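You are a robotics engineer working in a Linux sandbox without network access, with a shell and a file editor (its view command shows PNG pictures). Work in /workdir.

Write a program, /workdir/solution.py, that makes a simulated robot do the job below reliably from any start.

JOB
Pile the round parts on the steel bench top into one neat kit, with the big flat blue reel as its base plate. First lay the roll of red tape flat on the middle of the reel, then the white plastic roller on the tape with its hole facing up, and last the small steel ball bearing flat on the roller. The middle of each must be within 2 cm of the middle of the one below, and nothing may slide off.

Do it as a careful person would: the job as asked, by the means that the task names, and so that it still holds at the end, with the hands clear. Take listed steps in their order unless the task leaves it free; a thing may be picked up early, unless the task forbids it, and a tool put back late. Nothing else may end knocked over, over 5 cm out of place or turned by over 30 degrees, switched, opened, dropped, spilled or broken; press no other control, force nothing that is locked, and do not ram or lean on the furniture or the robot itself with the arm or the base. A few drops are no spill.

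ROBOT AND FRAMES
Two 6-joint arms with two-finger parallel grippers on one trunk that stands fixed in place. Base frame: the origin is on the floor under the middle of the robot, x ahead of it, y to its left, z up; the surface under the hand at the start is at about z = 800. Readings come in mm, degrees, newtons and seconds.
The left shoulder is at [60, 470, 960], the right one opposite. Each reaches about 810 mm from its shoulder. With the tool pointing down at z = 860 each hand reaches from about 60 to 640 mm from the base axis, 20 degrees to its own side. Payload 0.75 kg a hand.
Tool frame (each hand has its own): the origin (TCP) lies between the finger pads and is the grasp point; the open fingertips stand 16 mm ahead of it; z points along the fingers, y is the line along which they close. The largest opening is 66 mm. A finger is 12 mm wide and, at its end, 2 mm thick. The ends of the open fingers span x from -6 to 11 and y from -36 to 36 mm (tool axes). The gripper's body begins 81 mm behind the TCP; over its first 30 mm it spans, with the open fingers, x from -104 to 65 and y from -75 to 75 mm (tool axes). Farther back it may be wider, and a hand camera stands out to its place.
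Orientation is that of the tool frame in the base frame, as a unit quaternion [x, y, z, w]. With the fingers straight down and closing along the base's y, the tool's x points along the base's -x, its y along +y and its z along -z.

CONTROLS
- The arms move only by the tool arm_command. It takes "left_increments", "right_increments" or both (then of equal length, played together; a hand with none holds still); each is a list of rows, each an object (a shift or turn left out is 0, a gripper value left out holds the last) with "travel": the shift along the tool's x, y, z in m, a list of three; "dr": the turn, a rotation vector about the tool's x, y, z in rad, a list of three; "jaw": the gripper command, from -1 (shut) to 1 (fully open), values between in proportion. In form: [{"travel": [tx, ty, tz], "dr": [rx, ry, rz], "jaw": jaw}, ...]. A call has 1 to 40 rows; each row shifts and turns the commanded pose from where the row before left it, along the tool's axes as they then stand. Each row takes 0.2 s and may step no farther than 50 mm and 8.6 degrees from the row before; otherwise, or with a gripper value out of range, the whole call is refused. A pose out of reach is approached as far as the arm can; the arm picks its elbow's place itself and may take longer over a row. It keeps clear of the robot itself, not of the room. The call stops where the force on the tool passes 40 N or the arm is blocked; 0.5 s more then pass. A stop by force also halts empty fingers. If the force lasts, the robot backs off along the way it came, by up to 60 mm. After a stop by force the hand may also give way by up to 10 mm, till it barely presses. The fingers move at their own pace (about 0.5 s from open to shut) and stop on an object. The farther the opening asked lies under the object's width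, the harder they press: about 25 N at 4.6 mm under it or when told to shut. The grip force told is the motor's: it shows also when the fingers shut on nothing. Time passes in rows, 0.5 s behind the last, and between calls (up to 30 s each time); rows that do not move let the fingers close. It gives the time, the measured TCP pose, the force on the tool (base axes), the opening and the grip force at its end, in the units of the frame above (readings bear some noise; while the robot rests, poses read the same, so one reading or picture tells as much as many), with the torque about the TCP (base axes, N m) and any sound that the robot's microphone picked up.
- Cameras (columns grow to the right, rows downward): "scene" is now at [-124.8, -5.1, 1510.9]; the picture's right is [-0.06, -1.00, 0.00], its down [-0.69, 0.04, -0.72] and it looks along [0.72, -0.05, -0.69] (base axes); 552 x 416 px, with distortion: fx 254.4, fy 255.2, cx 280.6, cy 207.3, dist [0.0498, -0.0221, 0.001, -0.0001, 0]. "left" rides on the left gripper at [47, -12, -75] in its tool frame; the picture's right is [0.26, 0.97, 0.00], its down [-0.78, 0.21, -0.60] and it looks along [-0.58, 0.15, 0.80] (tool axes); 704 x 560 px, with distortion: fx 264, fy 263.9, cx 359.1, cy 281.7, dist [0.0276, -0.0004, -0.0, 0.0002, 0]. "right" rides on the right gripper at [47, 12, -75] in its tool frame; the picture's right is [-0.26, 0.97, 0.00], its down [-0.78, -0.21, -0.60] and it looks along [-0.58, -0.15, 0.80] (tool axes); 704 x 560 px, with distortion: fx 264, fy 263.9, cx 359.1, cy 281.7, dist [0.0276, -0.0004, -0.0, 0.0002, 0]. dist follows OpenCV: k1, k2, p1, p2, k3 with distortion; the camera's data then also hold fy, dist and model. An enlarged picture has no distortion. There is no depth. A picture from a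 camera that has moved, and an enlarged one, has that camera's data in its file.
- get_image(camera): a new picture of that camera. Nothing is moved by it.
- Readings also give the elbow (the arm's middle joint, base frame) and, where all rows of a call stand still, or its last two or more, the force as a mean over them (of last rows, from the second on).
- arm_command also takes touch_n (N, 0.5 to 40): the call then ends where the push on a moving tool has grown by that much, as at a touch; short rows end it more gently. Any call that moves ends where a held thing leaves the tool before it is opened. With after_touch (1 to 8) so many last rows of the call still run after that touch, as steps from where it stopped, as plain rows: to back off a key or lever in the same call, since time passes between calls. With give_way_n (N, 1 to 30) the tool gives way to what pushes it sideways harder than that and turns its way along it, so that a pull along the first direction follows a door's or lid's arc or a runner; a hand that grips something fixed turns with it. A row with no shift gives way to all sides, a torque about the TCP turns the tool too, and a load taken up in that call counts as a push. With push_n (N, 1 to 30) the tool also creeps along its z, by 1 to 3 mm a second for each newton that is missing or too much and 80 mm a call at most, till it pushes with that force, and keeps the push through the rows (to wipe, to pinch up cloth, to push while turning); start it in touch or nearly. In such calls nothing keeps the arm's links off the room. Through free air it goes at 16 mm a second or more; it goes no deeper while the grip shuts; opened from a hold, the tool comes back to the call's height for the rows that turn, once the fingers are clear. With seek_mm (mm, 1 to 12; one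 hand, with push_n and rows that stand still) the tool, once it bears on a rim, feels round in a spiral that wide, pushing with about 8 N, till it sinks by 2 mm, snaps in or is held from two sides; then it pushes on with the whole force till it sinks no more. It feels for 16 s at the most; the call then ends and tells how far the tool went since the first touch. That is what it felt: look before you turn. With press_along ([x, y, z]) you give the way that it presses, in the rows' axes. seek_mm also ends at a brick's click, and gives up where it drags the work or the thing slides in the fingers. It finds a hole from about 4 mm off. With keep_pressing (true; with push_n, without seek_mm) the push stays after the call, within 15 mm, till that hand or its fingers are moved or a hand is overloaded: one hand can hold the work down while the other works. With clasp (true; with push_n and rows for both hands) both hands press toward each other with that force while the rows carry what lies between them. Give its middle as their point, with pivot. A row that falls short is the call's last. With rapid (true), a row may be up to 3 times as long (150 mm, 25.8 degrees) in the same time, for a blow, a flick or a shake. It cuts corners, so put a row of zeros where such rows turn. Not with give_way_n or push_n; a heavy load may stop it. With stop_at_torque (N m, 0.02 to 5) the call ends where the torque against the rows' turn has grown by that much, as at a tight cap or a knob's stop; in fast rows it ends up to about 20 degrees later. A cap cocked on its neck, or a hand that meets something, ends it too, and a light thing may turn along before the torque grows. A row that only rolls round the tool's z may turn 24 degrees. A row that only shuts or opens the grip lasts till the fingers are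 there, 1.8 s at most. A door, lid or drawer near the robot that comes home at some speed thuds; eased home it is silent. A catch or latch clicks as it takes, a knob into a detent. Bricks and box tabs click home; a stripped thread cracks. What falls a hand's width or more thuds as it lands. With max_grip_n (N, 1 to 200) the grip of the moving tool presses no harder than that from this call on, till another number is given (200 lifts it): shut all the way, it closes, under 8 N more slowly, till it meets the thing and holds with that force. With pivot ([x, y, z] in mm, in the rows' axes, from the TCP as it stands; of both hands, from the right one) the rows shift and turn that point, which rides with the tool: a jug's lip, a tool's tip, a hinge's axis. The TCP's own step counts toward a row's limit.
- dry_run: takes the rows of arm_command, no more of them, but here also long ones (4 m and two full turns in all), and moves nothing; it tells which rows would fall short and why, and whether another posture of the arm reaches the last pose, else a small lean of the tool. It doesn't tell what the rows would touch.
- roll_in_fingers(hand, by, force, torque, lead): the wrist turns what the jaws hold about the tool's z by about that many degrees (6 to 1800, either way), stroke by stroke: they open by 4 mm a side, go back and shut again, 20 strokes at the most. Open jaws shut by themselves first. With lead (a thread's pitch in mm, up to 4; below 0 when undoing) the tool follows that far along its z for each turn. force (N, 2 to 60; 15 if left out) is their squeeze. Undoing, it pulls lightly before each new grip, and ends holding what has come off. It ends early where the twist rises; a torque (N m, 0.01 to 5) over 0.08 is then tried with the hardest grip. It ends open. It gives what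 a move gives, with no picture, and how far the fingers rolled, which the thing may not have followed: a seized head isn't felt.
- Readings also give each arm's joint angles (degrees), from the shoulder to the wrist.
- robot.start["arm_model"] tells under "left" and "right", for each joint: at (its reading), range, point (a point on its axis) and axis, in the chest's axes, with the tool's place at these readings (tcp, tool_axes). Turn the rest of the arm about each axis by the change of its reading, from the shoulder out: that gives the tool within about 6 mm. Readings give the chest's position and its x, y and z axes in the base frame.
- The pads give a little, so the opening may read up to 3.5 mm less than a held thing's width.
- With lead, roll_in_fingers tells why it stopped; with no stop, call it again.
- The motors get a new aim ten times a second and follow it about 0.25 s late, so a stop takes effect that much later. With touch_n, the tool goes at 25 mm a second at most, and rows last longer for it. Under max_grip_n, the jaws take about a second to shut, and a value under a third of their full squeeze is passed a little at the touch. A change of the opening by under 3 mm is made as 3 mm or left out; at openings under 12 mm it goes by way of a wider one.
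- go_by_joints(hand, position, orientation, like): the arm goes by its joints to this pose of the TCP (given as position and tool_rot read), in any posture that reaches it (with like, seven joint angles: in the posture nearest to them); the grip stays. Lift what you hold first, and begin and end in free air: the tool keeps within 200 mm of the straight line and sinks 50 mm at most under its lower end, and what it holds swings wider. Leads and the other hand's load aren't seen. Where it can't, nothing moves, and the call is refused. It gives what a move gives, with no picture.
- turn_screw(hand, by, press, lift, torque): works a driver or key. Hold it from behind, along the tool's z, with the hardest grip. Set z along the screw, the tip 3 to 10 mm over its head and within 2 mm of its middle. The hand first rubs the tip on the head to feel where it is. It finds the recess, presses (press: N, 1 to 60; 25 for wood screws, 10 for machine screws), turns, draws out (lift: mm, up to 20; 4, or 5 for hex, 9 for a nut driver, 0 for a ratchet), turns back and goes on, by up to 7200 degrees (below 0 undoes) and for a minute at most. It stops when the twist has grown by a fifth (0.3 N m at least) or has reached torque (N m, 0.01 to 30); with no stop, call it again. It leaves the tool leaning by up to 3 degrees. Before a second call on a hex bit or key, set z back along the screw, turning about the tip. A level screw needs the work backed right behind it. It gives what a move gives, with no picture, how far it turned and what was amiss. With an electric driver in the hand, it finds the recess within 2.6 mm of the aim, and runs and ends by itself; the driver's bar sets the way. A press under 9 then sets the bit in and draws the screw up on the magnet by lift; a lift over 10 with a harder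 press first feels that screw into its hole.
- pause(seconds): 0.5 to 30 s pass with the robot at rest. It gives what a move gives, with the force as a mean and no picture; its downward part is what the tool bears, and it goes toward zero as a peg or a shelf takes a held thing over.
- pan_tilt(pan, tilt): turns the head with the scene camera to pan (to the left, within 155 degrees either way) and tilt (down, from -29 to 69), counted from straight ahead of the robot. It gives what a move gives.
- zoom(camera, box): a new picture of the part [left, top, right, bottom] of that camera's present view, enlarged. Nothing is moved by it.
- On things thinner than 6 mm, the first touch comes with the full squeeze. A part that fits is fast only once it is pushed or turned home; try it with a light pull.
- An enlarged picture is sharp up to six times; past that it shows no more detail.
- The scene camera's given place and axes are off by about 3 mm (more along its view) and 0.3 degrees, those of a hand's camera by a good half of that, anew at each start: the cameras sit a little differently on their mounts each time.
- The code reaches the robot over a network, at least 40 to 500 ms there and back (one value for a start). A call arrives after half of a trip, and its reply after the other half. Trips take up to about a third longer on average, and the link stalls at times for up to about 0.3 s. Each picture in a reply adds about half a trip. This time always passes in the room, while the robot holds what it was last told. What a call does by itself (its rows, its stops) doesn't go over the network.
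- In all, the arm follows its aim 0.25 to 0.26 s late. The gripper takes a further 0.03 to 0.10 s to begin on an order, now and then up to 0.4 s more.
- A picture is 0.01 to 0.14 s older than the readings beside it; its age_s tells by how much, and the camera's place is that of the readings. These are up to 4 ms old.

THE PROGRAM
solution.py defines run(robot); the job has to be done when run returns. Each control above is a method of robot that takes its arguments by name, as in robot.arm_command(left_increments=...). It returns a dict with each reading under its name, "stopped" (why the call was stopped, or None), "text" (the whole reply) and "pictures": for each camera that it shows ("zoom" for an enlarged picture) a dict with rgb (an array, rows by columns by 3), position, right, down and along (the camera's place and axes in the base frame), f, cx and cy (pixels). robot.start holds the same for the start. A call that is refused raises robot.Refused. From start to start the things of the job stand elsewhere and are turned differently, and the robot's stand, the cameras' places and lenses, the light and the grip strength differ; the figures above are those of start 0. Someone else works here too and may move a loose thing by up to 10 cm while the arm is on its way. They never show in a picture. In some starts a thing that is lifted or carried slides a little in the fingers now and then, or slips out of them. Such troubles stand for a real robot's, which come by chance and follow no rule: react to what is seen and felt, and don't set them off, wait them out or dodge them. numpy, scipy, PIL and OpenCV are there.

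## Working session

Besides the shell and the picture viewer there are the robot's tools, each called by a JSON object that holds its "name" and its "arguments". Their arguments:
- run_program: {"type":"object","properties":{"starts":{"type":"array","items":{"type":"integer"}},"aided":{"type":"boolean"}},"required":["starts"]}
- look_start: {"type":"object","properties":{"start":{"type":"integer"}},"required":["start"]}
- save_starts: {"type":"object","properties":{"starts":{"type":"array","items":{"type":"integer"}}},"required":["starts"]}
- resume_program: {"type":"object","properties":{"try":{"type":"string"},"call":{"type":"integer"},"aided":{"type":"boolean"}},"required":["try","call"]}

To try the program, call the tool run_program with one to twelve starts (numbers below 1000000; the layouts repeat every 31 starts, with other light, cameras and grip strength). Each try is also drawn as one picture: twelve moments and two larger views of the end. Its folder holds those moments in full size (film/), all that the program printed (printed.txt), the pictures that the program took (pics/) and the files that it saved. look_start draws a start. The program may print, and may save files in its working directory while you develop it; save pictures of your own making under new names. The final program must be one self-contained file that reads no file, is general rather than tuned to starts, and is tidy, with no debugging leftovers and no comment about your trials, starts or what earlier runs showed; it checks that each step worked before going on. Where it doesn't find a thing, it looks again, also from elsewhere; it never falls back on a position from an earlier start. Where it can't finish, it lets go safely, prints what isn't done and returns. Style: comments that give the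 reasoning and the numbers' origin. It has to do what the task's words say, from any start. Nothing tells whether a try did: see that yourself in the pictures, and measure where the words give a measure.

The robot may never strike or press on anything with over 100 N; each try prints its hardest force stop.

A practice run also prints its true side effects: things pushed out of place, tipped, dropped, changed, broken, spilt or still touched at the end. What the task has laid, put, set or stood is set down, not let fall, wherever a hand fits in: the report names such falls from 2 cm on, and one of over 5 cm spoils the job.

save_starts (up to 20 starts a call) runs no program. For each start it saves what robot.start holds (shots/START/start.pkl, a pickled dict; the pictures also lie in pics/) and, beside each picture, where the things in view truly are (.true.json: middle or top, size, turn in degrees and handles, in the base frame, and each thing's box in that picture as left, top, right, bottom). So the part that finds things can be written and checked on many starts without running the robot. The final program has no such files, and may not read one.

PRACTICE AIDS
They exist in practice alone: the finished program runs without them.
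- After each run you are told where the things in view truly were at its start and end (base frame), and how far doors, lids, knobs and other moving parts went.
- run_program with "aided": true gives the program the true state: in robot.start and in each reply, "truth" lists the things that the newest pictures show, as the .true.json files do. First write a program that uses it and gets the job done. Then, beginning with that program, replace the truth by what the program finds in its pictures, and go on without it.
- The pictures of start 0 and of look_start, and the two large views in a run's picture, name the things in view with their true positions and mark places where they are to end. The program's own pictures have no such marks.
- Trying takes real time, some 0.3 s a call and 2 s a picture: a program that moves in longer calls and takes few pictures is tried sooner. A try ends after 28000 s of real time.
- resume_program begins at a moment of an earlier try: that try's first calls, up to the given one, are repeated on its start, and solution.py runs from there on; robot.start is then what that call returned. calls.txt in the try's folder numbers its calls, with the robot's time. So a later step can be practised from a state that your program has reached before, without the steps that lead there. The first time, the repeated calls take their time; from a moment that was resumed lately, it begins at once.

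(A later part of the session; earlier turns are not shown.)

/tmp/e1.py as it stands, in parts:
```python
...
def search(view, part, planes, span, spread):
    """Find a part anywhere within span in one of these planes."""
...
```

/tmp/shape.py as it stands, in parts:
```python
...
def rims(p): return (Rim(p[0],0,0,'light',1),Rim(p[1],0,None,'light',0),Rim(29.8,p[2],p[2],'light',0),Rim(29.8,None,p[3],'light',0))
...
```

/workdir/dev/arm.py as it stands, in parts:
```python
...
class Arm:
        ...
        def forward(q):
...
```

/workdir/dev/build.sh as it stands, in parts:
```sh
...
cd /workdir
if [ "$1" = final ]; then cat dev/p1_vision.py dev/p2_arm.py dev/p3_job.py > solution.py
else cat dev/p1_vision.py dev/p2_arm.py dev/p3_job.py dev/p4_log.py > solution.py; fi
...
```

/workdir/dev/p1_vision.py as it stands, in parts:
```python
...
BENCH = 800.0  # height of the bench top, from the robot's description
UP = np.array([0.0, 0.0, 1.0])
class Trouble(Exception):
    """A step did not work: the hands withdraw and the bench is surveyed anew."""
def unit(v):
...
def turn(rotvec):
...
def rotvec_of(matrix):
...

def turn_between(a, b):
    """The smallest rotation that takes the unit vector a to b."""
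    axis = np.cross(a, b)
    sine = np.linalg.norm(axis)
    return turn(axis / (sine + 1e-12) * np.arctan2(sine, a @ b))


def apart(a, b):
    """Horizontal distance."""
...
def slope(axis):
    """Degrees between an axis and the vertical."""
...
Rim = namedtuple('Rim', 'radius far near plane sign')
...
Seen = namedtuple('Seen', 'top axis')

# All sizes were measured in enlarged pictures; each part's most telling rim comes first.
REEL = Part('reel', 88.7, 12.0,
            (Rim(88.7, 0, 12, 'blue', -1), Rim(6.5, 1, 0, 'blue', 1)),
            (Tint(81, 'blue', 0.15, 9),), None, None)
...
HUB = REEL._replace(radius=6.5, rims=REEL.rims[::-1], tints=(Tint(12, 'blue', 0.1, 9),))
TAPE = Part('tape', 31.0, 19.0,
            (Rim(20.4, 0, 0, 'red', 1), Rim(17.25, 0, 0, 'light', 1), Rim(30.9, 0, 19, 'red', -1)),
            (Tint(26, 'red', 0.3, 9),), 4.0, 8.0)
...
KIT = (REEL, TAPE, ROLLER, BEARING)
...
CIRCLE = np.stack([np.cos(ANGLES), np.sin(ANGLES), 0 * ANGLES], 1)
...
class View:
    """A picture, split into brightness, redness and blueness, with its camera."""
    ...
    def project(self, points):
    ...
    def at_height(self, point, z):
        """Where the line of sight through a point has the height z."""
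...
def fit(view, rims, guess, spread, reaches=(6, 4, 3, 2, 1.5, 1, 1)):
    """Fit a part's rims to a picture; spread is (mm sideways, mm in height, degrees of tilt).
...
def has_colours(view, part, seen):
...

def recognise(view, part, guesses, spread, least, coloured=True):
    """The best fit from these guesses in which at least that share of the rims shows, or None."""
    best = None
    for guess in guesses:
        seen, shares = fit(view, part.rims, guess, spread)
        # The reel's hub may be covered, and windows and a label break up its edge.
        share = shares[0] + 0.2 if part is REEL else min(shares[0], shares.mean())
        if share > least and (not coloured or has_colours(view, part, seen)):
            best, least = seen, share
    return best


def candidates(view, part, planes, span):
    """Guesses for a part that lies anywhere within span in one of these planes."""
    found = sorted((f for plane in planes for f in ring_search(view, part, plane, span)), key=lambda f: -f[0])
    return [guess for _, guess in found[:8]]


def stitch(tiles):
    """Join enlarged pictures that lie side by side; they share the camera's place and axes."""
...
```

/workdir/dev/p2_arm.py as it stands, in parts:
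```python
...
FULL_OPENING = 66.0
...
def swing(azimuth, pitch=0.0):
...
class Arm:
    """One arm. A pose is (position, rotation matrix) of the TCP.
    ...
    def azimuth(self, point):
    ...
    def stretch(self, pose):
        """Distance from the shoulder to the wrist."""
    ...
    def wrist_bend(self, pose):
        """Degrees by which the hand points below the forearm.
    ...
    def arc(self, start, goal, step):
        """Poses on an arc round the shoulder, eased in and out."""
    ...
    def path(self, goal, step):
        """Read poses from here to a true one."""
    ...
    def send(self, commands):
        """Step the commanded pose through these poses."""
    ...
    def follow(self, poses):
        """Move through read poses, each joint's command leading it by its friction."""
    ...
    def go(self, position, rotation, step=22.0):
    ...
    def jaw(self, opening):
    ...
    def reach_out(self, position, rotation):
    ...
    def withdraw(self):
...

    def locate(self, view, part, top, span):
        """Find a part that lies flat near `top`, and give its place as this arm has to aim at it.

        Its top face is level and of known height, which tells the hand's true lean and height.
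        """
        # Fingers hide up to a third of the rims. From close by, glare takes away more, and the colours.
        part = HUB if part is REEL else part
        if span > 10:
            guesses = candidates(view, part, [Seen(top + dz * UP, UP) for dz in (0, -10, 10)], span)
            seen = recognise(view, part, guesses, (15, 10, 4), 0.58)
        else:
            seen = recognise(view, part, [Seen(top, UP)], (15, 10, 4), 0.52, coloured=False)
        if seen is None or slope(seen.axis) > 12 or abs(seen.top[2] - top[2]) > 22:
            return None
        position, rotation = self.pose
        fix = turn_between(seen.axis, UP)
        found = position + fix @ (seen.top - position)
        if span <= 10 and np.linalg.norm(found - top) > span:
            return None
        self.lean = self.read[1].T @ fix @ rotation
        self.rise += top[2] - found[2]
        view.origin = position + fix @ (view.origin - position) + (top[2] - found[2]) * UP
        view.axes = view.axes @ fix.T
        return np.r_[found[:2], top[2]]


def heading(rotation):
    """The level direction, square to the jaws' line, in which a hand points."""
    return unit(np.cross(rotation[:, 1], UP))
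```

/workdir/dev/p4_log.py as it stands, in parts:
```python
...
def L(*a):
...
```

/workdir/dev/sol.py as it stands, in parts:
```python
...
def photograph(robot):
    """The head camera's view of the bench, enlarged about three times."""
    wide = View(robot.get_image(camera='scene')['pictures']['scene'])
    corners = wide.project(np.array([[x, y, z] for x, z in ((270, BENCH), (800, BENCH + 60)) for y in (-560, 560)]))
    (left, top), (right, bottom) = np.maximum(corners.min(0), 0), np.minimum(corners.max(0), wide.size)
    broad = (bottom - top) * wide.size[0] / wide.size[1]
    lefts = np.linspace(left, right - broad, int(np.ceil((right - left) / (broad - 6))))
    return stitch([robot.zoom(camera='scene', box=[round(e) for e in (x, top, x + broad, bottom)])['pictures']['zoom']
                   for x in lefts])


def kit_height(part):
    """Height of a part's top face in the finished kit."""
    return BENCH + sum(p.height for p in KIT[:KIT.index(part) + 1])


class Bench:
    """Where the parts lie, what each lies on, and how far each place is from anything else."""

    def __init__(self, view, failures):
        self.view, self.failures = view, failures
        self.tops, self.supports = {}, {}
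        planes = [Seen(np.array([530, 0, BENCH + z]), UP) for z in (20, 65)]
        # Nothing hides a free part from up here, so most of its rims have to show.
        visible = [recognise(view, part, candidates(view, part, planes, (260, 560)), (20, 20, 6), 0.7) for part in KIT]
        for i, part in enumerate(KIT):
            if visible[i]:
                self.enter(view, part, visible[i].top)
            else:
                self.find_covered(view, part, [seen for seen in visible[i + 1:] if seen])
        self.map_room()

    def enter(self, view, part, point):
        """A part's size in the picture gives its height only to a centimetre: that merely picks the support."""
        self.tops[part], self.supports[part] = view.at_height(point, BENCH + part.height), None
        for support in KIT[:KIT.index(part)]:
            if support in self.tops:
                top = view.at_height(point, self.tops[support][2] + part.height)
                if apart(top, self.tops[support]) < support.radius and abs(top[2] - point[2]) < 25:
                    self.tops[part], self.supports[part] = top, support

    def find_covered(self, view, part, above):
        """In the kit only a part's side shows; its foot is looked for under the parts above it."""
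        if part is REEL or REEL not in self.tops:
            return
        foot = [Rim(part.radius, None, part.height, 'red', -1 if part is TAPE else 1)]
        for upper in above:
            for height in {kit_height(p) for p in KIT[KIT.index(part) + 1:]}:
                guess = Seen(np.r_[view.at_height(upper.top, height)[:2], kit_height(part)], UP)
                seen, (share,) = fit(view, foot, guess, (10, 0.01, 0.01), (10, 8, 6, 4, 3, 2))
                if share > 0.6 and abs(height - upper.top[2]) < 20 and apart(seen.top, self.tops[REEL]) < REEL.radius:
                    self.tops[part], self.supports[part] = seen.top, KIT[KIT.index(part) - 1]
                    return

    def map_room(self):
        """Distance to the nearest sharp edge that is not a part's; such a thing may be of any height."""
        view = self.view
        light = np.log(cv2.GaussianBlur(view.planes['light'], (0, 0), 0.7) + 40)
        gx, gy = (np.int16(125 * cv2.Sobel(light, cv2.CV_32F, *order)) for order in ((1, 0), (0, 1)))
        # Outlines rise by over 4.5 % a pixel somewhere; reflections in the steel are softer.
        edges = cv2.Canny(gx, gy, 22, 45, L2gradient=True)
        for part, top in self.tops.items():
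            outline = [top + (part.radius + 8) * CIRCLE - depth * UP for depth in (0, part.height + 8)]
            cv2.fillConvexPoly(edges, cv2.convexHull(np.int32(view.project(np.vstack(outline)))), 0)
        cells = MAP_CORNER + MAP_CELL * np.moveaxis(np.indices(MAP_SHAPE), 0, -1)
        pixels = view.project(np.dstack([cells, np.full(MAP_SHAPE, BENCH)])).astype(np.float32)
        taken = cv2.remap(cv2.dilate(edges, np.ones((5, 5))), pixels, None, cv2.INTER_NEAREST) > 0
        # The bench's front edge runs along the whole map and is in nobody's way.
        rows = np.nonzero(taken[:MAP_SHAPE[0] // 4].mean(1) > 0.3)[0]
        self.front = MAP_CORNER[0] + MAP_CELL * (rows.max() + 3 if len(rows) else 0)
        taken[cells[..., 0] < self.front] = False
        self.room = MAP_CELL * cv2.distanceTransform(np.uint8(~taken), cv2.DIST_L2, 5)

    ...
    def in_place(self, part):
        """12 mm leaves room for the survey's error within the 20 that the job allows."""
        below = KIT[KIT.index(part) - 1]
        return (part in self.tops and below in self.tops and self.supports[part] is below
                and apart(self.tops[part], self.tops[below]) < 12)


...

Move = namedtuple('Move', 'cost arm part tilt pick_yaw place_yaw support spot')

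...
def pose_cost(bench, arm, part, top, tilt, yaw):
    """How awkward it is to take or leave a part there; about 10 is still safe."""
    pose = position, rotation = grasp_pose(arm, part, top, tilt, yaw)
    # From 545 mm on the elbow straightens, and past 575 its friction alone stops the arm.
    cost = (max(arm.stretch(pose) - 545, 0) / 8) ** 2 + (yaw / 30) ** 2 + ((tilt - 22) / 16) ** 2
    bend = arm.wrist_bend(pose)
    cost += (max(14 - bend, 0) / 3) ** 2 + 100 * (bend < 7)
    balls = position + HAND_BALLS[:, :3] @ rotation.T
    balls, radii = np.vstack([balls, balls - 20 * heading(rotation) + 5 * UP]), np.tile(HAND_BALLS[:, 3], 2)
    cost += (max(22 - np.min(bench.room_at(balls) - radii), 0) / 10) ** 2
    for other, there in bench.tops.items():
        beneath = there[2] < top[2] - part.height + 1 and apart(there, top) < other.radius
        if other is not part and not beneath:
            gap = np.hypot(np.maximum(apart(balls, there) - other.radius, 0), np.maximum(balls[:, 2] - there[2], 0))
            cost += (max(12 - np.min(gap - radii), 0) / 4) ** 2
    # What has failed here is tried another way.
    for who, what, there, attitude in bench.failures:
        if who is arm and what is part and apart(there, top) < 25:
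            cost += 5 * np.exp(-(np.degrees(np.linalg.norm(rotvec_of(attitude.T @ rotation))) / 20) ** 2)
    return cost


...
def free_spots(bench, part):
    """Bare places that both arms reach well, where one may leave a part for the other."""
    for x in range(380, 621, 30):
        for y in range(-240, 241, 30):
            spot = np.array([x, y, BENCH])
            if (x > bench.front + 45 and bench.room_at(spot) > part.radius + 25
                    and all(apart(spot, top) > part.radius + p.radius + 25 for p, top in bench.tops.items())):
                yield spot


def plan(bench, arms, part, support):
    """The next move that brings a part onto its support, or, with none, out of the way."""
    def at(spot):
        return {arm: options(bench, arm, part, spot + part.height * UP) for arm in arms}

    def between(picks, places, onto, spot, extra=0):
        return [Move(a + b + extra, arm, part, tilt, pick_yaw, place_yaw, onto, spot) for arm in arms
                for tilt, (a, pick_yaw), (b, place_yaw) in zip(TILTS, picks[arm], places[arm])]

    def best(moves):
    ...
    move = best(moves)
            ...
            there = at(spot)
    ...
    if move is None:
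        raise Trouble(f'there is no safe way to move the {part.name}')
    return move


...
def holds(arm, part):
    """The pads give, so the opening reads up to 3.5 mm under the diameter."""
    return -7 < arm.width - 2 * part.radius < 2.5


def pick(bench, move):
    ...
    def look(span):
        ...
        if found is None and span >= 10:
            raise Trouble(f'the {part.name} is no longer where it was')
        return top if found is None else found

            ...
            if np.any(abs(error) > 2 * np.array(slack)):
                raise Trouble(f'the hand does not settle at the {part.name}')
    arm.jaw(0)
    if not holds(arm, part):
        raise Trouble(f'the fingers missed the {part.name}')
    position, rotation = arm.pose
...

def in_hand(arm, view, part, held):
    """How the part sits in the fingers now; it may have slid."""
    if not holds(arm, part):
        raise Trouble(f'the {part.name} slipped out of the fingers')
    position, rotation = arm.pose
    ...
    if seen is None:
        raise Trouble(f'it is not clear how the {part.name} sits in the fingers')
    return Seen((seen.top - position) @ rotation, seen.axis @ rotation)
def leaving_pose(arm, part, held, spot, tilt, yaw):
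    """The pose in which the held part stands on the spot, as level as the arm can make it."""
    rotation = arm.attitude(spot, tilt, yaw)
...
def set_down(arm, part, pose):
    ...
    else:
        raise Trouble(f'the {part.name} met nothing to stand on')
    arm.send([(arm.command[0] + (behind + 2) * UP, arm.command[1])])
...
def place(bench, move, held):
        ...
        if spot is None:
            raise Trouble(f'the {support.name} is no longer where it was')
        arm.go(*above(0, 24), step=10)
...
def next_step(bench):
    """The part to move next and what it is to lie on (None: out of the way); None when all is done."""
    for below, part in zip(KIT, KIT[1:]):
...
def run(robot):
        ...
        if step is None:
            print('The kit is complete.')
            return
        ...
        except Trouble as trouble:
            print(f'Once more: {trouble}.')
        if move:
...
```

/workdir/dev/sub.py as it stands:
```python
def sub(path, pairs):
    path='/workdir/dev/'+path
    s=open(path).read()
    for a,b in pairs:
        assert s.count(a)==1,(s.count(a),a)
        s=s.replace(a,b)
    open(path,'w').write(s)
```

View /tmp/m.png

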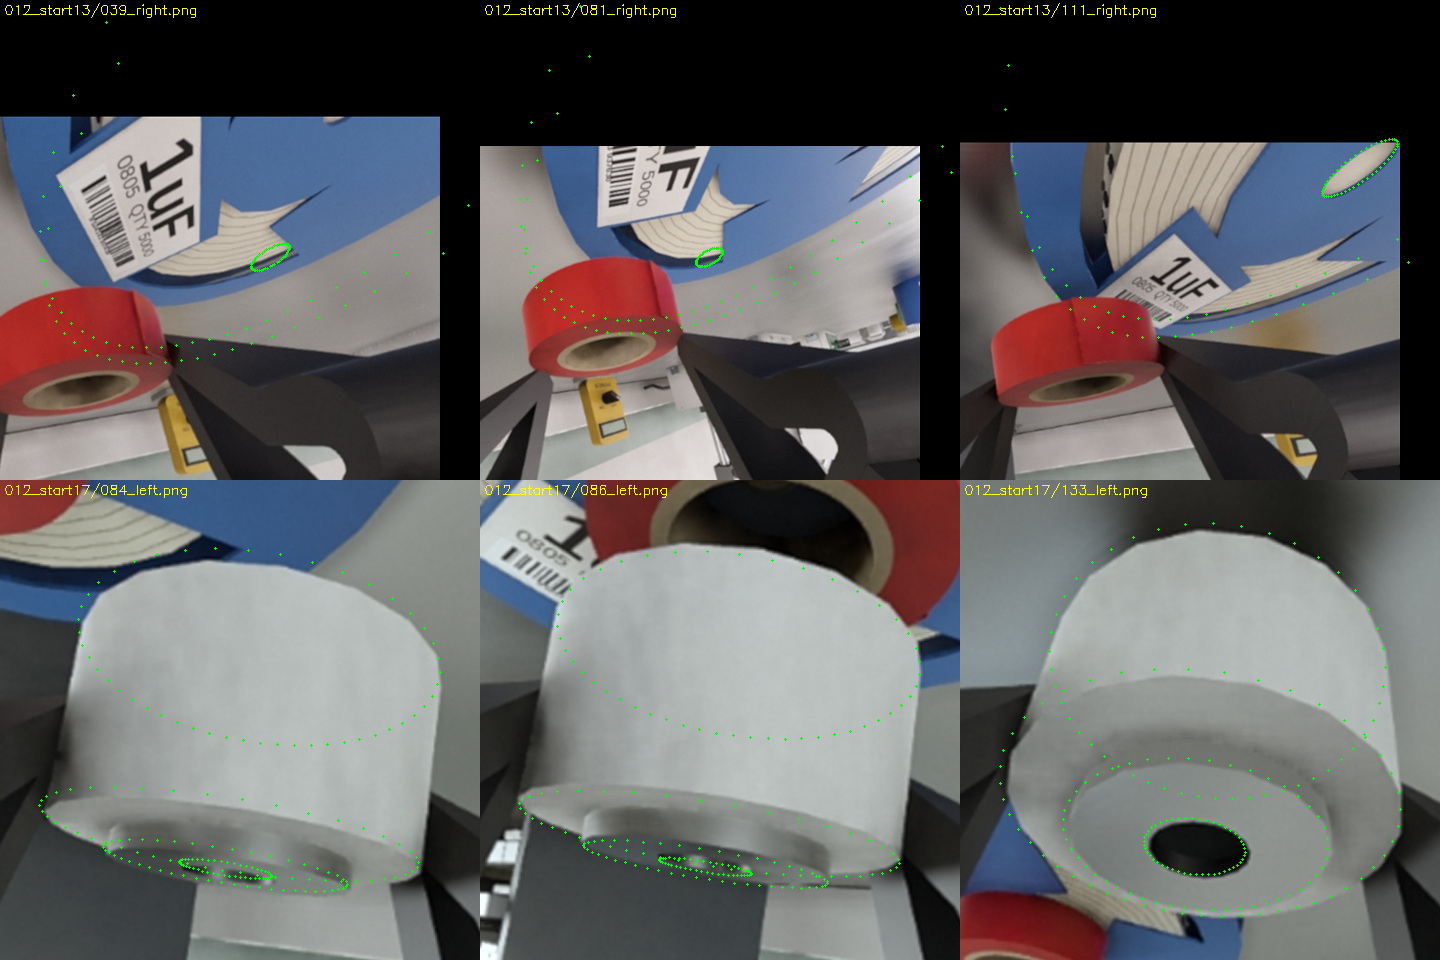

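```bash
cd /workdir; show(){ awk -v a=$2 -v b=$3 '{n=substr($1,2)+0; if(n>=a&&n<=b) print}' runs/$1/log.txt | grep -v "rec .* 0.7 " | sed 's/ ang .* q / q /; s/ bias.*//; s/  */ /g' | cut -c1-150; }; show 012_start13 21 34; show 012_start13 95 96; echo; show 012_start17 91 121
```

```text
[21 t28] r go [ 353. -407. 960.] err [ 0. -0.4 -1.3] q [129. -0. 52.]
[22 t31] r go [ 681. -336. 940.] err [-0.9 0.3 1.7] q [ 68. -32. 43.]
[23 t33] r go [ 681. -336. 871.] err [-0. 0.7 1.4] q [ 73. -40. 35.]
[24 t33] rec tape 0.58 shares [100. 100. 99.] [ 708.6 -326. 826.1] 4.8deg
[24 t33] locate tape [ 706.9 -322.5 819. ] d [-10.7 23. ] tcp-top [-28.4 -6.8 46.2] lean [-2.7 3.2 2.4] rise -6.9 cam [ 3.5 0.1 -3.5]
[25 t35] r go [ 681. -317. 854.] err [ 1.9 -0.7 -0.6] q [ 72. -49. 35.]
[26 t35] rec tape 0.52 shares [100. 99. 99.] [ 707.3 -320.7 819.1] 0.2deg
[26 t35] locate tape [ 707.4 -320.8 819. ] d [0.5 1.8] tcp-top [-23.3 9.1 27. ] lean [-2.5 3.1 2.3] rise -7.1 cam [ 3.9 -0.5 -3.9]
[27 t36] r go [ 690. -317. 834.] err [-0.6 -0.2 0.1] q [ 69. -50. 34.]
[28 t36] rec tape 0.52 shares [100. 100. 79.] [ 707.7 -320.8 818.9] 0.1deg
[28 t36] locate tape [ 707.7 -320.8 819. ] d [ 0.4 -0.1] tcp-top [-17.2 7.5 8. ] lean [-2.4 3. 2.2] rise -7.0 cam [ 3.7 -0.1 -3.8]
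[29 t38] r go [ 705. -320. 829.] err [ 0.6 1.6 -1. ] q [ 64. -47. 34.]
[30 t40] jaw 0 58.9 [ 705.6 -319.1 828.2]
[31 t41] r go [ 706. -319. 852.] err [-0.9 0.3 -4.7] q [ 64. -44. 35.]
[32 t44] r go [ 616. -165. 866.] err [ 1.7 -1.4 2.1] q [ 81. -10. 15.]
[33 t44] rec tape 0.55 shares [100. 82. 99.] [ 620.5 -164.6 859.4] 0.2deg
[33 t44] in_hand [-0.9 -0.1 3.4] [-67. 1. -74.] d [-0.6 1.1 0.2] 0.2deg 
[33 t44] rec reel 0.58 NONE
[33 t44] locate reel None d None tcp-top None lean [-2.4 3. 2.2] rise -7.0 cam [ 3.7 -0.1 -3.8]
[34 t46] r go [ 618. -166. 868.] err [-0.1 0.9 -0.3] q [ 81. -10. 15.]
[95 t133] r go [558. -91. 850.] err [0.8 0.9 1.3] q [ 81. -63. 29.]

[91 t126] l go [311. 305. 965.] err [ 1.3 -0.6 -0.1] q [129. 7. 53.]
[92 t129] l go [545. 150. 945.] err [ 1. -1.2 2.4] q [69. 6. 57.]
[93 t131] l go [545. 150. 893.] err [-2.4 -1.8 0.4] q [76. 7. 47.]
[94 t131] rec roller 0.58 shares [100. 68. 74. 100.] [567.5 139.7 827.6] 1.0deg
[94 t131] locate roller [567.1 138.7 830. ] d [-6.9 7.4] tcp-top [-26.8 -4.1 60. ] lean [-3.3 1. 4. ] rise -3.0 cam [-1. 1.9 0.5]
[95 t133] l go [548. 151. 866.] err [1.5 1.4 0.8] q [76. 5. 44.]
[96 t133] rec roller 0.52 shares [100. 76. 85. 100.] [567.3 138.5 829.9] 0.1deg
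[96 t133] locate roller [567.2 138.5 830. ] d [ 0.2 -0.2] tcp-top [-21.9 1.5 34.2] lean [-3.2 1.1 4. ] rise -2.9 cam [-1.2 1.8 0.4]
[97 t135] l go [555. 146. 835.] err [1.4 1.3 0.7] q [74. 5. 42.]
[98 t135] rec roller 0.52 shares [100. 46. 96. 93.] [567.1 138.5 830.5] 0.1deg
[98 t135] locate roller [567.1 138.5 830. ] d [-0.2 -0. ] tcp-top [-12.7 1.4 2.5] lean [-3.1 1.2 3.9] rise -3.4 cam [-1.3 2.1 -0.1]
[99 t136] l go [555. 146. 836.] err [-0.4 1.2 -4.1] q [74. 5. 41.]
[100 t136] rec roller 0.52 shares [100. 41. 93. 96.] [567.4 138.7 829.5] 0.1deg
[100 t136] locate roller [567.4 138.7 830. ] d [0.4 0.3] tcp-top [-14.7 0.7 -1.3] lean [-3.1 1.2 3.9] rise -2.9 cam [-1.2 2.3 0.8]
[101 t138] l go [556. 146. 835.] err [-1.5 -1.1 -3. ] q [74. 5. 42.]
[102 t138] rec roller 0.52 shares [100. 44. 90. 83.] [568.6 137.8 830.4] 0.2deg
[102 t138] locate roller [568.6 137.8 830. ] d [ 1.2 -0.9] tcp-top [-17.2 -1. -1.2] lean [-3.1 1.1 3.9] rise -3.4 cam [-2.8 2.1 0.9]
[103 t139] l go [557. 146. 836.] err [ 1.4 -1. 3.1] q [73. 5. 43.]
[104 t139] rec roller 0.52 shares [100. 68. 88. 100.] [566.9 138.3 829.4] 0.1deg
[104 t139] locate roller [566.9 138.3 830. ] d [-1.7 0.4] tcp-top [-11.1 -0.4 6. ] lean [-3.1 1.1 3.9] rise -2.8 cam [-1.1 2.1 0.6]
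[105 t141] l go [555. 146. 835.] err [-0.1 -0.7 -1.4] q [74. 6. 42.]
[106 t141] rec roller 0.52 shares [100. 44. 90. 96.] [567.1 138.7 830.3] 0.0deg
[106 t141] locate roller [567.1 138.7 830. ] d [0.2 0.4] tcp-top [-14.2 -1.1 0.6] lean [-3.1 1.1 3.9] rise -3.1 cam [-1. 2.2 0.7]
[107 t142] l go [568. 138. 830.] err [-0.3 1.6 2.9] q [69. 5. 44.]
[108 t143] l go [568. 138. 830.] err [-0.8 1.8 0.6] q [69. 5. 44.]
[109 t145] jaw 0 58.9 [568.5 138.8 831. ]
[110 t146] l go [568. 139. 855.] err [-1.7 0.1 -7.1] q [68. 5. 46.]
[111 t149] l go [441. 90. 855.] err [ 1.5 0.5 -0.8] q [90. 6. 37.]
[112 t149] rec roller 0.55 shares [100. 72. 89. 100.] [442.8 89.2 852.8] 0.4deg
[112 t149] in_hand [-0.6 0. -1.6] [-38. 0. -93.] d [-0.8 0.9 0.8] 0.2deg 
[113 t151] l go [440. 90. 843.] err [0.4 0.7 2.8] q [91. 6. 35.]
[120 t158] jaw 67.6 66.0 [439.7 89.6 831. ]
[120 t158] set_down: off goal [-0.3 -0.4 -0.4]
[121 t160] l go [434. 95. 871.] err [-1.3 -0.3 -1.6] q [93. 6. 37.]
```

```bash
cd /workdir; cat > /tmp/t8.py <<'EOF'
import re,glob,numpy as np
A=[];B=[];Z=[];Z0=[]
for f in sorted(glob.glob('runs/01[12]_*/log.txt')):
    prev={}; L=open(f).read().split('\n'); pr={}
    for i,l in enumerate(L):
        if 'PLAN' in l: side=l.split()[3]
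        if 'locate' in l and 'None' not in l and re.search(r'0\.58? ',L[i-1]):
            d=np.array(re.search(r' d \[(.*?)\]',l)[1].split(),float); r=float(re.search(r'rise (\S+)',l)[1])
            if side in prev: A.append(np.linalg.norm(d)); B.append(np.linalg.norm(d-prev[side])); Z.append(r-pr[side])
            else: Z0.append(r)
            prev[side]=d; pr[side]=r
q=[50,75,90,97,100]
print(len(A),np.percentile(A,q).round(),np.percentile(B,q).round(),np.percentile(np.abs(Z),q).round(),np.sort(Z0).round())
EOF
python3 /tmp/t8.py
```

```text
134 [ 7. 11. 17. 26. 46.] [ 5.  8. 12. 28. 61.] [ 1.  3.  7.  9. 11.] [-7. -5. -5. -4. -4. -4. -3. -2. -2. -2. -2. -2. -2. -1. -1. -1. -1. -0.
 -0. -0.  0.  0.  0.  1.  1.  2.  2.  3.  3.  3.  3.  4.  4.  4.  5.  5.
  7.  7.  9.]
```

```bash
cd /workdir/dev; cat > /tmp/e3.py <<'EOF'
import sys; sys.path.insert(0,'/workdir/dev')
from sub import sub
sub('p1_vision.py', [
('''def recognise(view, part, guesses, spread, least, coloured=True):
    """The best fit from these guesses in which at least that share of the rims shows, or None."""
    best = None
    for guess in guesses:
        seen, shares = fit(view, part.rims, guess, spread)
        # The reel's hub may be covered, and windows and a label break up its edge.
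        share = shares[0] + 0.2 if part is REEL else min(shares[0], shares.mean())
        if share > least and (not coloured or has_colours(view, part, seen)):
            best, least = seen, share
    return best
''','''def recognise(view, part, guesses, spread, least):
    """The best fit from these guesses with the part's colours and at least that share of its rims, or None."""
    best = None
    for guess in guesses:
        seen, shares = fit(view, part.rims, guess, spread)
        # The reel's hub may be covered, and windows and a label break up its edge.
        share = shares[0] + 0.2 if part is REEL else min(shares[0], shares.mean())
        if share > least and has_colours(view, part, seen):
            best, least = seen, share
    return best


def track(view, part, guesses, spread):
    """The best fit of a part that is known to be there, or None.

    From close by its top face is seen almost edge-on and in glare, so its outline has to do.
    """
    seen, shares = max((fit(view, part.rims, guess, spread) for guess in guesses), key=lambda f: f[1].mean())
    return seen if shares.mean() > 0.6 else None
'''),
("""    return [guess for _, guess in found[:8]]""","""    return [guess for _, guess in found[:10]]"""),
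])
s=open('/workdir/dev/p2_arm.py').read()
a=s.index('    def locate('); b=s.index('def heading(')
s=s[:a]+'''    def locate(self, view, part, known, span):
        """Find a part within span of where it is known to be; gives its place as this arm has to aim at it.

        The height and slope of its top face are known, which tells the hand's true height and lean.
        """
        if span > 10:
            planes = [Seen(known.top + dz * UP, known.axis) for dz in (0, -10, 10)]
            part = HUB if part is REEL else part
            # The fingers hide up to a third of the rims.
            seen = recognise(view, part, candidates(view, part, planes, span), (15, 10, 4), 0.58)
        else:
            seen = track(view, part, [known], (15, 10, 4))
        if seen is None:
            return None
        position, rotation = self.pose
        fix = turn_between(seen.axis, known.axis)
        found = position + fix @ (seen.top - position)
        # Twice what the readings can be off in lean and height: beyond that it is something else.
        if degrees_of(fix) > 12 or abs(found[2] - known.top[2]) > 24:
            return None
        if span <= 10 and np.linalg.norm(found - known.top) > span:
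            return None
        self.lean = self.read[1].T @ fix @ rotation
        self.rise += known.top[2] - found[2]
        return Seen(np.r_[found[:2], known.top[2]], known.axis)


'''+s[b:]
open('/workdir/dev/p2_arm.py','w').write(s)
sub('p1_vision.py', [
('''def turn_between(a, b):''','''def degrees_of(matrix):
    return np.degrees(np.linalg.norm(rotvec_of(matrix)))


def turn_between(a, b):'''),
])
EOF
python3 /tmp/e3.py
cat > p3_job.py <<'EOF'


# ---------------------------------------------------------------------------- the bench

MAP_CORNER, MAP_CELL, MAP_SHAPE = np.array([272.0, -560.0]), 4.0, (132, 281)  # all that the arms can reach


def photograph(robot):
    """The head camera's view of the bench, enlarged about three times."""
    wide = View(robot.get_image(camera='scene')['pictures']['scene'])
    corners = wide.project(np.array([[x, y, z] for x, z in ((270, BENCH), (800, BENCH + 60)) for y in (-560, 560)]))
    (left, top), (right, bottom) = np.maximum(corners.min(0), 0), np.minimum(corners.max(0), wide.size)
    broad = (bottom - top) * wide.size[0] / wide.size[1]
    lefts = np.linspace(left, right - broad, int(np.ceil((right - left) / (broad - 6))))
    boxes = [[round(e) for e in (x, top, x + broad, bottom)] for x in lefts]
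    return stitch([robot.zoom(camera='scene', box=box)['pictures']['zoom'] for box in boxes])


def kit_height(part):
    """Height of a part's top face in the finished kit."""
    return BENCH + sum(p.height for p in KIT[:KIT.index(part) + 1])


def lying_on(spot, part):
    return Seen(spot + part.height * UP, UP)


class Bench:
    """Where the parts lie, what each lies on, and how far each place is from anything else."""

    def __init__(self, view):
        self.view = view
        self.tops, self.supports, self.leaning = {}, {}, {}
        level = [Seen(np.array([530, 0, BENCH + z]), UP) for z in (20, 65)]
        visible = [self.search(part, level, (260, 560)) for part in KIT]
        for i, part in enumerate(KIT):
            if visible[i]:
                self.enter(view, part, visible[i])
            elif part is not REEL and not self.find_covered(part, [seen for seen in visible[i + 1:] if seen]):
                self.find_leaning(part)
        self.map_room()

    def search(self, part, planes, span):
        """Nothing hides a free part from up here, so most of its rims have to show."""
        return recognise(self.view, part, candidates(self.view, part, planes, span), (20, 20, 6), 0.7)

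    def enter(self, view, part, seen):
        """A part's size in the picture gives its height only to a centimetre: that merely picks the support."""
        height, foot = part.height, seen.top
        if slope(seen.axis) > 7:  # on the reel's edge a part leans by 11 degrees or more
            self.leaning[part] = seen.axis
            height = part.height * seen.axis[2] + part.radius * np.linalg.norm(seen.axis[:2])
            foot = seen.top + part.radius * unit(seen.axis * [1, 1, 0]) - part.height * seen.axis
        self.tops[part], self.supports[part] = view.at_height(seen.top, BENCH + height), None
        for support in KIT[:KIT.index(part)]:
            if support in self.tops:
                top = view.at_height(seen.top, self.tops[support][2] + height)
                if apart(foot + top - seen.top, self.tops[support]) < support.radius and abs(top - seen.top)[2] < 25:
                    self.tops[part], self.supports[part] = top, support

    def find_covered(self, part, above):
        """In the kit only a part's side shows; its foot is looked for under the parts above it."""
        foot, fits = [Rim(part.radius, None, part.height, 'red', -1 if part is TAPE else 1)], []
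        for upper in above:
            for height in (kit_height(p) for p in KIT[KIT.index(part) + 1:]):
                middle = np.r_[self.view.at_height(upper.top, height)[:2], kit_height(part)]
                if abs(height - upper.top[2]) < 20 and REEL in self.tops and apart(middle, self.tops[REEL]) < 60:
                    fits += [fit(self.view, foot, Seen(middle + shift, UP), (10, 0.01, 0.01), (10, 8, 6, 4, 3, 2))
                             for shift in (0, *(15 * CIRCLE[::12]))]
        seen, share = max(fits, key=lambda f: f[1][0], default=(None, [0]))
        if share[0] > 0.6:
            self.tops[part], self.supports[part] = seen.top, KIT[KIT.index(part) - 1]
        return part in self.tops

    def find_leaning(self, part):
        """A part that has slipped out of the fingers may lean on another, by up to about 30 degrees."""
        planes = [Seen(np.array([x, y, BENCH + 35]), unit(UP + 0.4 * way))
                  for x in range(340, 741, 100) for y in range(-400, 401, 100) for way in CIRCLE[::9]]
        seen = self.search(part, planes, 55)
        if seen:
            self.enter(self.view, part, seen)

    def map_room(self):
        """Distance to the nearest sharp edge that is not a part's; such a thing may be of any height."""
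        light = np.log(cv2.GaussianBlur(self.view.planes['light'], (0, 0), 0.7) + 40)
        gx, gy = (np.int16(125 * cv2.Sobel(light, cv2.CV_32F, *order)) for order in ((1, 0), (0, 1)))
        # Outlines rise by over 4.5 % a pixel somewhere; reflections in the steel are softer.
        edges = cv2.Canny(gx, gy, 22, 45, L2gradient=True)
        for part in self.tops:
            top, axis = self.seen(part)
            rim = top + (part.radius + 8) * CIRCLE @ turn_between(UP, axis).T
            outline = self.view.project(np.vstack([rim, rim - (part.height + 8) * axis]))
            cv2.fillConvexPoly(edges, cv2.convexHull(np.int32(outline)), 0)
        cells = MAP_CORNER + MAP_CELL * np.moveaxis(np.indices(MAP_SHAPE), 0, -1)
        pixels = self.view.project(np.dstack([cells, np.full(MAP_SHAPE, BENCH)])).astype(np.float32)
        taken = cv2.remap(cv2.dilate(edges, np.ones((5, 5))), pixels, None, cv2.INTER_NEAREST) > 0
        # The bench's front edge runs along the whole map and is in nobody's way.
        rows = np.nonzero(taken[:MAP_SHAPE[0] // 4].mean(1) > 0.3)[0]
        self.front = MAP_CORNER[0] + MAP_CELL * (rows.max() + 3 if len(rows) else 0)
        taken[cells[..., 0] < self.front] = False
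        self.room = MAP_CELL * cv2.distanceTransform(np.uint8(~taken), cv2.DIST_L2, 5)

    def room_at(self, points):
        index = np.round((points[..., :2] - MAP_CORNER) / MAP_CELL).astype(int).clip(0, np.array(MAP_SHAPE) - 1)
        return self.room[index[..., 0], index[..., 1]]

    def seen(self, part):
        return Seen(self.tops[part], self.leaning.get(part, UP))

    def in_place(self, part):
        """12 mm leaves room for the survey's error within the 20 that the job allows."""
        below = KIT[KIT.index(part) - 1]
        return (below in self.tops and self.supports.get(part) is below and part not in self.leaning
                and apart(self.tops[part], self.tops[below]) < 12)


def look_for(bench, arm, part):
    """Search one half of the bench with a hand's camera, which sees behind what hides a part from the head."""
    for y, reach in ((300, 300), (300, 430), (0, 430), (0, 300)):
        way = swing(arm.azimuth([500, y * arm.outward]))
        position = arm.shoulder + way @ [reach, 0, 0]
        arm.reach_out(position, arm.attitude(position, 15))
        view = arm.view()
        planes = [Seen(np.r_[(position + way @ [130, 0, 0])[:2], BENCH + z], UP) for z in (10, 30, 55)]
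        seen = recognise(view, part, candidates(view, part, planes, 190), (20, 20, 6), 0.65)
        if seen:
            # The slope that the part seems to have is the hand's own lean.
            top = view.origin + turn_between(seen.axis, UP) @ (seen.top - view.origin)
            bench.enter(view, part, Seen(top, UP))
            bench.map_room()
            return


# ---------------------------------------------------------------------------- planning

PAD_X = 3.3  # the middle of the pads in the tool frame
FINGERTIP = np.array([8.3, 0.0, 16.4])  # their lowest corner when the hand is tilted
# The open hand as balls (x, y, z, radius in the tool frame): fingers, body, camera, mount, wrist.
HAND_BALLS = np.array([[x, side * y, z, radius] for side in (-1, 1) for x, y, z, radius in (
    (3, 36, 11, 5), (4, 42, -10, 11), (4, 52, -45, 22), (0, 55, -96, 25), (0, 0, -96, 35),
    (50, 12, -80, 16), (-82, 0, -95, 28), (0, 0, -170, 45))], float)
# Beyond 46 degrees the camera would touch the bench; under 15 it sees too little of the grasp.
TILTS = (15, 22, 28, 34, 38, 42, 46)
YAWS = (0, -12, 12, -25, 25, -40, 40, -60, 60)
CLEARANCE = 24.0  # of a carried part: enough should it sink in the fingers, and no great fall should it slip out

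Move = namedtuple('Move', 'cost arm part tilt pick_yaw place_yaw support spot')


def grasp_pose(arm, part, seen, tilt, yaw, back=0.0, up=0.0):
    """The pose in which the hand holds a part, or one that far behind and above it."""
    rotation = arm.attitude(seen.top, tilt, yaw)
    offset = -rotation @ [PAD_X, 0, part.pinch] - back * heading(rotation)
    offset[2] = up + part.tip_gap - part.height - (rotation @ FINGERTIP)[2]
    frame = turn_between(UP, seen.axis)
    return seen.top + frame @ offset, frame @ rotation


def pose_cost(bench, arm, part, seen, tilt, yaw):
    """How awkward it is to take or leave a part there; about 10 is still safe."""
    pose = position, rotation = grasp_pose(arm, part, seen, tilt, yaw)
    # From 545 mm on the elbow straightens, and past 575 its friction alone stops the arm.
    cost = (max(arm.stretch(pose) - 545, 0) / 8) ** 2 + (yaw / 30) ** 2 + ((tilt - 22) / 16) ** 2
    bend = arm.wrist_bend(pose)
    cost += (max(14 - bend, 0) / 3) ** 2 + 100 * (bend < 7 or slope(-rotation[:, 2]) > 50)
    balls = position + HAND_BALLS[:, :3] @ rotation.T
    balls, radii = np.vstack([balls, balls - 20 * heading(rotation) + 5 * UP]), np.tile(HAND_BALLS[:, 3], 2)
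    cost += (max(22 - np.min(bench.room_at(balls) - radii), 0) / 10) ** 2
    cost += (max(BENCH + 4 - np.min(balls[:, 2] - radii), 0) / 1.5) ** 2
    for other, there in bench.tops.items():
        beneath = there[2] < seen.top[2] - part.height + 1 and apart(there, seen.top) < other.radius
        if other is not part and not beneath:
            beside, over = np.maximum(apart(balls, there) - other.radius, 0), np.maximum(balls[:, 2] - there[2], 0)
            cost += (max(12 - np.min(np.hypot(beside, over) - radii), 0) / 4) ** 2
    # What has failed here is tried another way.
    for attitude in arm.failed_at(part, seen.top):
        cost += 5 * np.exp(-(degrees_of(attitude.T @ arm.attitude(seen.top, tilt, yaw)) / 20) ** 2)
    return cost


def free_spots(bench, part):
    """Bare places that both arms reach well, where one may leave a part for the other."""
    for x in range(380, 621, 30):
        for y in range(-240, 241, 30):
            spot = np.array([x, y, BENCH])
            if (x > bench.front + 45 and bench.room_at(spot) > part.radius + 25
                    and all(apart(spot, top) > part.radius + p.radius + 25 for p, top in bench.tops.items())):
                yield spot


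def plan(bench, arms, part, support):
    """The next move that brings a part onto its support, or, with none, out of the way."""
    def options(seen):
        """For each arm and tilt the best (cost, yaw)."""
        return {(arm, tilt): min((pose_cost(bench, arm, part, seen, tilt, yaw), yaw) for yaw in YAWS)
                for arm in arms for tilt in TILTS}

    def between(picks, places, onto, spot, extra=0):
        return [Move(picks[arm, tilt][0] + cost + extra, arm, part, tilt, picks[arm, tilt][1], yaw, onto, spot)
                for (arm, tilt), (cost, yaw) in places.items()]

    def best(moves):
        for move in sorted(moves, key=lambda m: m.cost):
            start = grasp_pose(move.arm, part, bench.seen(part), move.tilt, move.pick_yaw)
            goal = grasp_pose(move.arm, part, lying_on(move.spot, part), move.tilt, move.place_yaw)
            if move.cost < 80 and all(move.arm.wrist_bend(pose) > 6 for pose in move.arm.arc(start, goal, 40)):
                return move
        return None

    picks, moves = options(bench.seen(part)), []
    if support:
        places = options(lying_on(bench.tops[support], part))
        moves = between(picks, places, support, bench.tops[support])
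    relay_cost = 7  # a second grasp and carry
    move = best(moves)
    if move is None or move.cost > relay_cost:
        for spot in free_spots(bench, part):
            there = options(lying_on(spot, part))
            rest = min(m.cost for m in between(there, places, support, None)) if support else 0
            moves += between(picks, there, None, spot, relay_cost + rest)
        move = best(moves)
    if move is None:
        raise Trouble(f'there is no safe way to move the {part.name}')
    return move


# ---------------------------------------------------------------------------- taking and leaving

def holds(arm, part):
    """The pads give, so the opening reads up to 3.5 mm under the diameter."""
    return -7 < arm.width - 2 * part.radius < 2.5


def pick(bench, move):
    """Grasp a part across its diameter; gives where it was found.

    The fingers come down behind the part, where it is narrower, and then slide forward along it.
    Joints that keep their direction follow well, so every stage goes on down and forward.
    """
    arm, part, seen = move.arm, move.part, bench.seen(move.part)

    def goal(back, up):
        return grasp_pose(arm, part, seen, move.tilt, move.pick_yaw, back, up)

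    def look(span):
        found = arm.locate(arm.view(), part, seen, span)
        if found is None and span >= 10:
            raise Trouble(f'the {part.name} is no longer where it was')
        return found or seen

    arm.reach_out(*goal(35, part.height + 30))
    # The readings are up to 30 mm off. A part that is farther off has been moved, unless a
    # second survey has shown it in the same place.
    seen = look(55 if arm.failed_at(part, seen.top) else 35)
    sideways = min((FULL_OPENING / 2 - part.radius) / 2, 3)
    # back, up, how far a new look may move the aim (the lower the camera, the flatter and less
    # telling its view), and how far off the hand may be: forward, sideways, in height
    for back, up, span, slack in ((24, part.height + 6, 10, (6, 3, 5)), (15, 5, 3.5, (4, sideways, 3)),
                                  (0, 0, None, (2.5, 2.5, 1.8))):
        for _ in range(5):
            arm.go(*goal(back, up), step=7)
            seen = look(span) if span else seen
            position, rotation = goal(back, up)
            axes = np.array([np.cross(rotation[:, 1], seen.axis), rotation[:, 1], seen.axis])
            error = np.max(abs(axes @ (arm.pose[0] - position)) / slack)
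            if error < 1:
                break
        if error > 2:
            raise Trouble(f'the hand does not settle at the {part.name}')
    arm.jaw(0)
    if not holds(arm, part):
        raise Trouble(f'the fingers missed the {part.name}')
    return seen


def in_tool_frame(arm, seen):
    position, rotation = arm.pose
    return Seen((seen.top - position) @ rotation, seen.axis @ rotation)


def in_hand(arm, view, part, held):
    """How the part sits in the fingers now; it may have slid."""
    if not holds(arm, part):
        raise Trouble(f'the {part.name} slipped out of the fingers')
    position, rotation = arm.pose
    top, axis = position + rotation @ held.top, rotation @ held.axis
    # Between the pads it can only sink, shift ahead or back, and swivel about the jaws' line.
    guesses = [Seen(top - sink * UP, turn(np.radians(swivel) * rotation[:, 1]) @ axis)
               for sink in (0, 6, 12, 18) for swivel in (0, -12, 12)]
    seen = track(view, part, guesses + candidates(view, part, guesses[::3], 15), (6, 6, 8))
    if seen is None:
        raise Trouble(f'it is not clear how the {part.name} sits in the fingers')
    return in_tool_frame(arm, seen)


def leaving_pose(arm, part, held, spot, tilt, yaw):
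    """The pose in which the held part stands on the spot, as level as the arm can make it."""
    rotation = arm.attitude(spot, tilt, yaw)
    fix = rotvec_of(turn_between(rotation @ held.axis, UP))
    for share in np.linspace(1, 0, 6):
        level = turn(share * fix) @ rotation
        pose = spot - level @ (held.top - part.height * held.axis), level
        if 8 < slope(-level[:, 2]) < 48 and arm.stretch(pose) < 570 and arm.wrist_bend(pose) > 7:
            break
    return pose


def carry(bench, arm, part, held, goal):
    """Take the held part to a pose, clear of the bench and the other parts but no higher."""
    poses = arm.path(goal, 16)
    balls = np.vstack([HAND_BALLS, np.r_[held.top - part.height * held.axis, 0]])
    widths = np.r_[HAND_BALLS[:, 3], part.radius]
    lifts = np.zeros(len(poses))
    for i, (position, rotation) in enumerate(poses):
        points = position + arm.rise * UP + balls[:, :3] @ (rotation @ arm.lean).T
        floor = np.full(len(balls), BENCH)
        for other, top in bench.tops.items():
            if other is not part:
                floor = np.maximum(floor, top[2] * (apart(points, top) < other.radius + widths + 20))
        lifts[i] = np.max(floor + CLEARANCE + balls[:, 3] - points[:, 2])
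    points = np.array([position for position, _ in poses])
    # Ramps of 35 degrees lead up to each rise and down from it.
    points[:, 2] = np.max(points[:, 2] + np.maximum(lifts, 0) - 0.7 * apart(points[:, None], points), 1)
    position, rotation = arm.pose
    arm.go(np.r_[position[:2], max(position[2], points[0, 2] + arm.rise)], rotation, step=8)
    arm.follow([(point, rotation) for point, (_, rotation) in zip(points, poses)])


def set_down(arm, part, depth):
    """Lower the part till it stands, by that much at most, and let go.

    Friction hides a light touch in the force reading, but the arm is soft (0.8 N/mm): once the
    hand has stayed 4 mm behind its command, the part bears on its support with some 3 N.
    """
    behind = 0
    for _ in range(depth // 4):
        before = arm.read[0][2]
        arm.send([(arm.command[0] - down * UP, arm.command[1]) for down in (2, 4)])
        behind = max(behind + 4 - (before - arm.read[0][2]), 0)
        if behind > 4:
            break
    else:
        raise Trouble(f'the {part.name} met nothing to stand on')
    arm.send([(arm.command[0] + (behind + 2) * UP, arm.command[1])])
    # No wider than need be: a fingertip that rests on the support would drag that along.
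    arm.jaw(2 * part.radius + 8)


def place(bench, move, held):
    """Bring the held part over its spot, and down to where set_down() begins to feel for it."""
    arm, part, support, spot = move.arm, move.part, move.support, move.spot

    def above(up, shift=0.0):
        return leaving_pose(arm, part, held, spot + shift + up * UP, move.tilt, move.place_yaw)

    if support:
        # The held part would hide its support, so that is first looked at from the side.
        ahead = heading(above(0)[1])
        sideways = np.cross(UP, ahead) * np.sign(np.cross(UP, ahead) @ (arm.pose[0] - spot))
        for aside, back, up, span in ((65, 5, CLEARANCE + 2, 35), (55, 35, CLEARANCE + 15, 50)):
            carry(bench, arm, part, held, above(up, aside * sideways - back * ahead))
            view = arm.view()
            held = in_hand(arm, view, part, held)
            found = arm.locate(view, support, Seen(spot, UP), span)
            if found:
                spot = found.top
                break
        else:
            raise Trouble(f'the {support.name} is no longer where it was')
        arm.go(*above(CLEARANCE), step=10)
    else:
        carry(bench, arm, part, held, above(CLEARANCE))
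    held = in_hand(arm, arm.view(), part, held)
    arm.go(*above(12), step=6)


def transfer(bench, move):
    """Move a part; if that fails while it is in the hand, it goes back to where it came from."""
    arm, part = move.arm, move.part
    held, where, yaw = None, bench.tops[part], move.pick_yaw
    try:
        seen = pick(bench, move)
        held, origin, offset = in_tool_frame(arm, seen), arm.pose, seen.top - where
        where, yaw = move.spot, move.place_yaw
        # The arm's readings are off from the survey by about as much everywhere.
        bench.tops = {p: top + offset for p, top in bench.tops.items()}
        place(bench, move._replace(spot=move.spot + offset), held)
        set_down(arm, part, 48)
    except Trouble:
        arm.failures.append((part, where, arm.attitude(where, move.tilt, yaw)))
        if held and holds(arm, part):
            carry(bench, arm, part, held, (origin[0] + CLEARANCE * UP, origin[1]))
            arm.go(origin[0] + 16 * UP, origin[1], step=6)
            set_down(arm, part, 48)
        raise


def retire(arm, part=None):
    """Let go of the part, on whatever is under it, and take the arm out of the way."""
    for attempt in range(3):
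        try:
            if part and holds(arm, part) and attempt == 0:
                set_down(arm, part, 120)
            if part and arm.width < 2 * part.radius + 3:
                arm.jaw(2 * part.radius + 8)
            arm.withdraw()
            return
        except Trouble as trouble:
            print(f'Withdrawing once more: {trouble}.')


# ---------------------------------------------------------------------------- the job

def next_step(bench):
    """The part to move next and what it is to lie on (None: out of the way); None when all is done."""
    for below, part in zip(KIT, KIT[1:]):
        if not bench.in_place(part):
            # A later part that has come to lie on the reel or on another part is taken off first, top down.
            for later in reversed(KIT[KIT.index(part) + 1:]):
                if bench.supports.get(later) or later in bench.leaning:
                    return later, None
            return part, None if part in bench.leaning else below
    return None


def run(robot):
    arms = [Arm(robot, side) for side in ('left', 'right')]
    for arm in arms:
        retire(arm)
    robot.pan_tilt(pan=0, tilt=47)
    bench, searches = Bench(photograph(robot)), 0
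    for _ in range(20):
        step = next_step(bench)
        if step is None or searches > 2:
            break
        for part in (p for p in step if p and p not in bench.tops):
            searches += 1
            for arm in arms:
                attempt(look_for, bench, arm, part)
        try:
            move = plan(bench, arms, *step)
            transfer(bench, move)
        except Trouble as trouble:
            print(f'Once more: {trouble}.')
        bench = Bench(photograph(robot))
    undone = [part.name for part in KIT[1:] if not bench.in_place(part)]
    print('Not in place: ' + ', '.join(undone) + '.' if undone else 'The kit is complete.')
EOF
```

```text
(no output)
```

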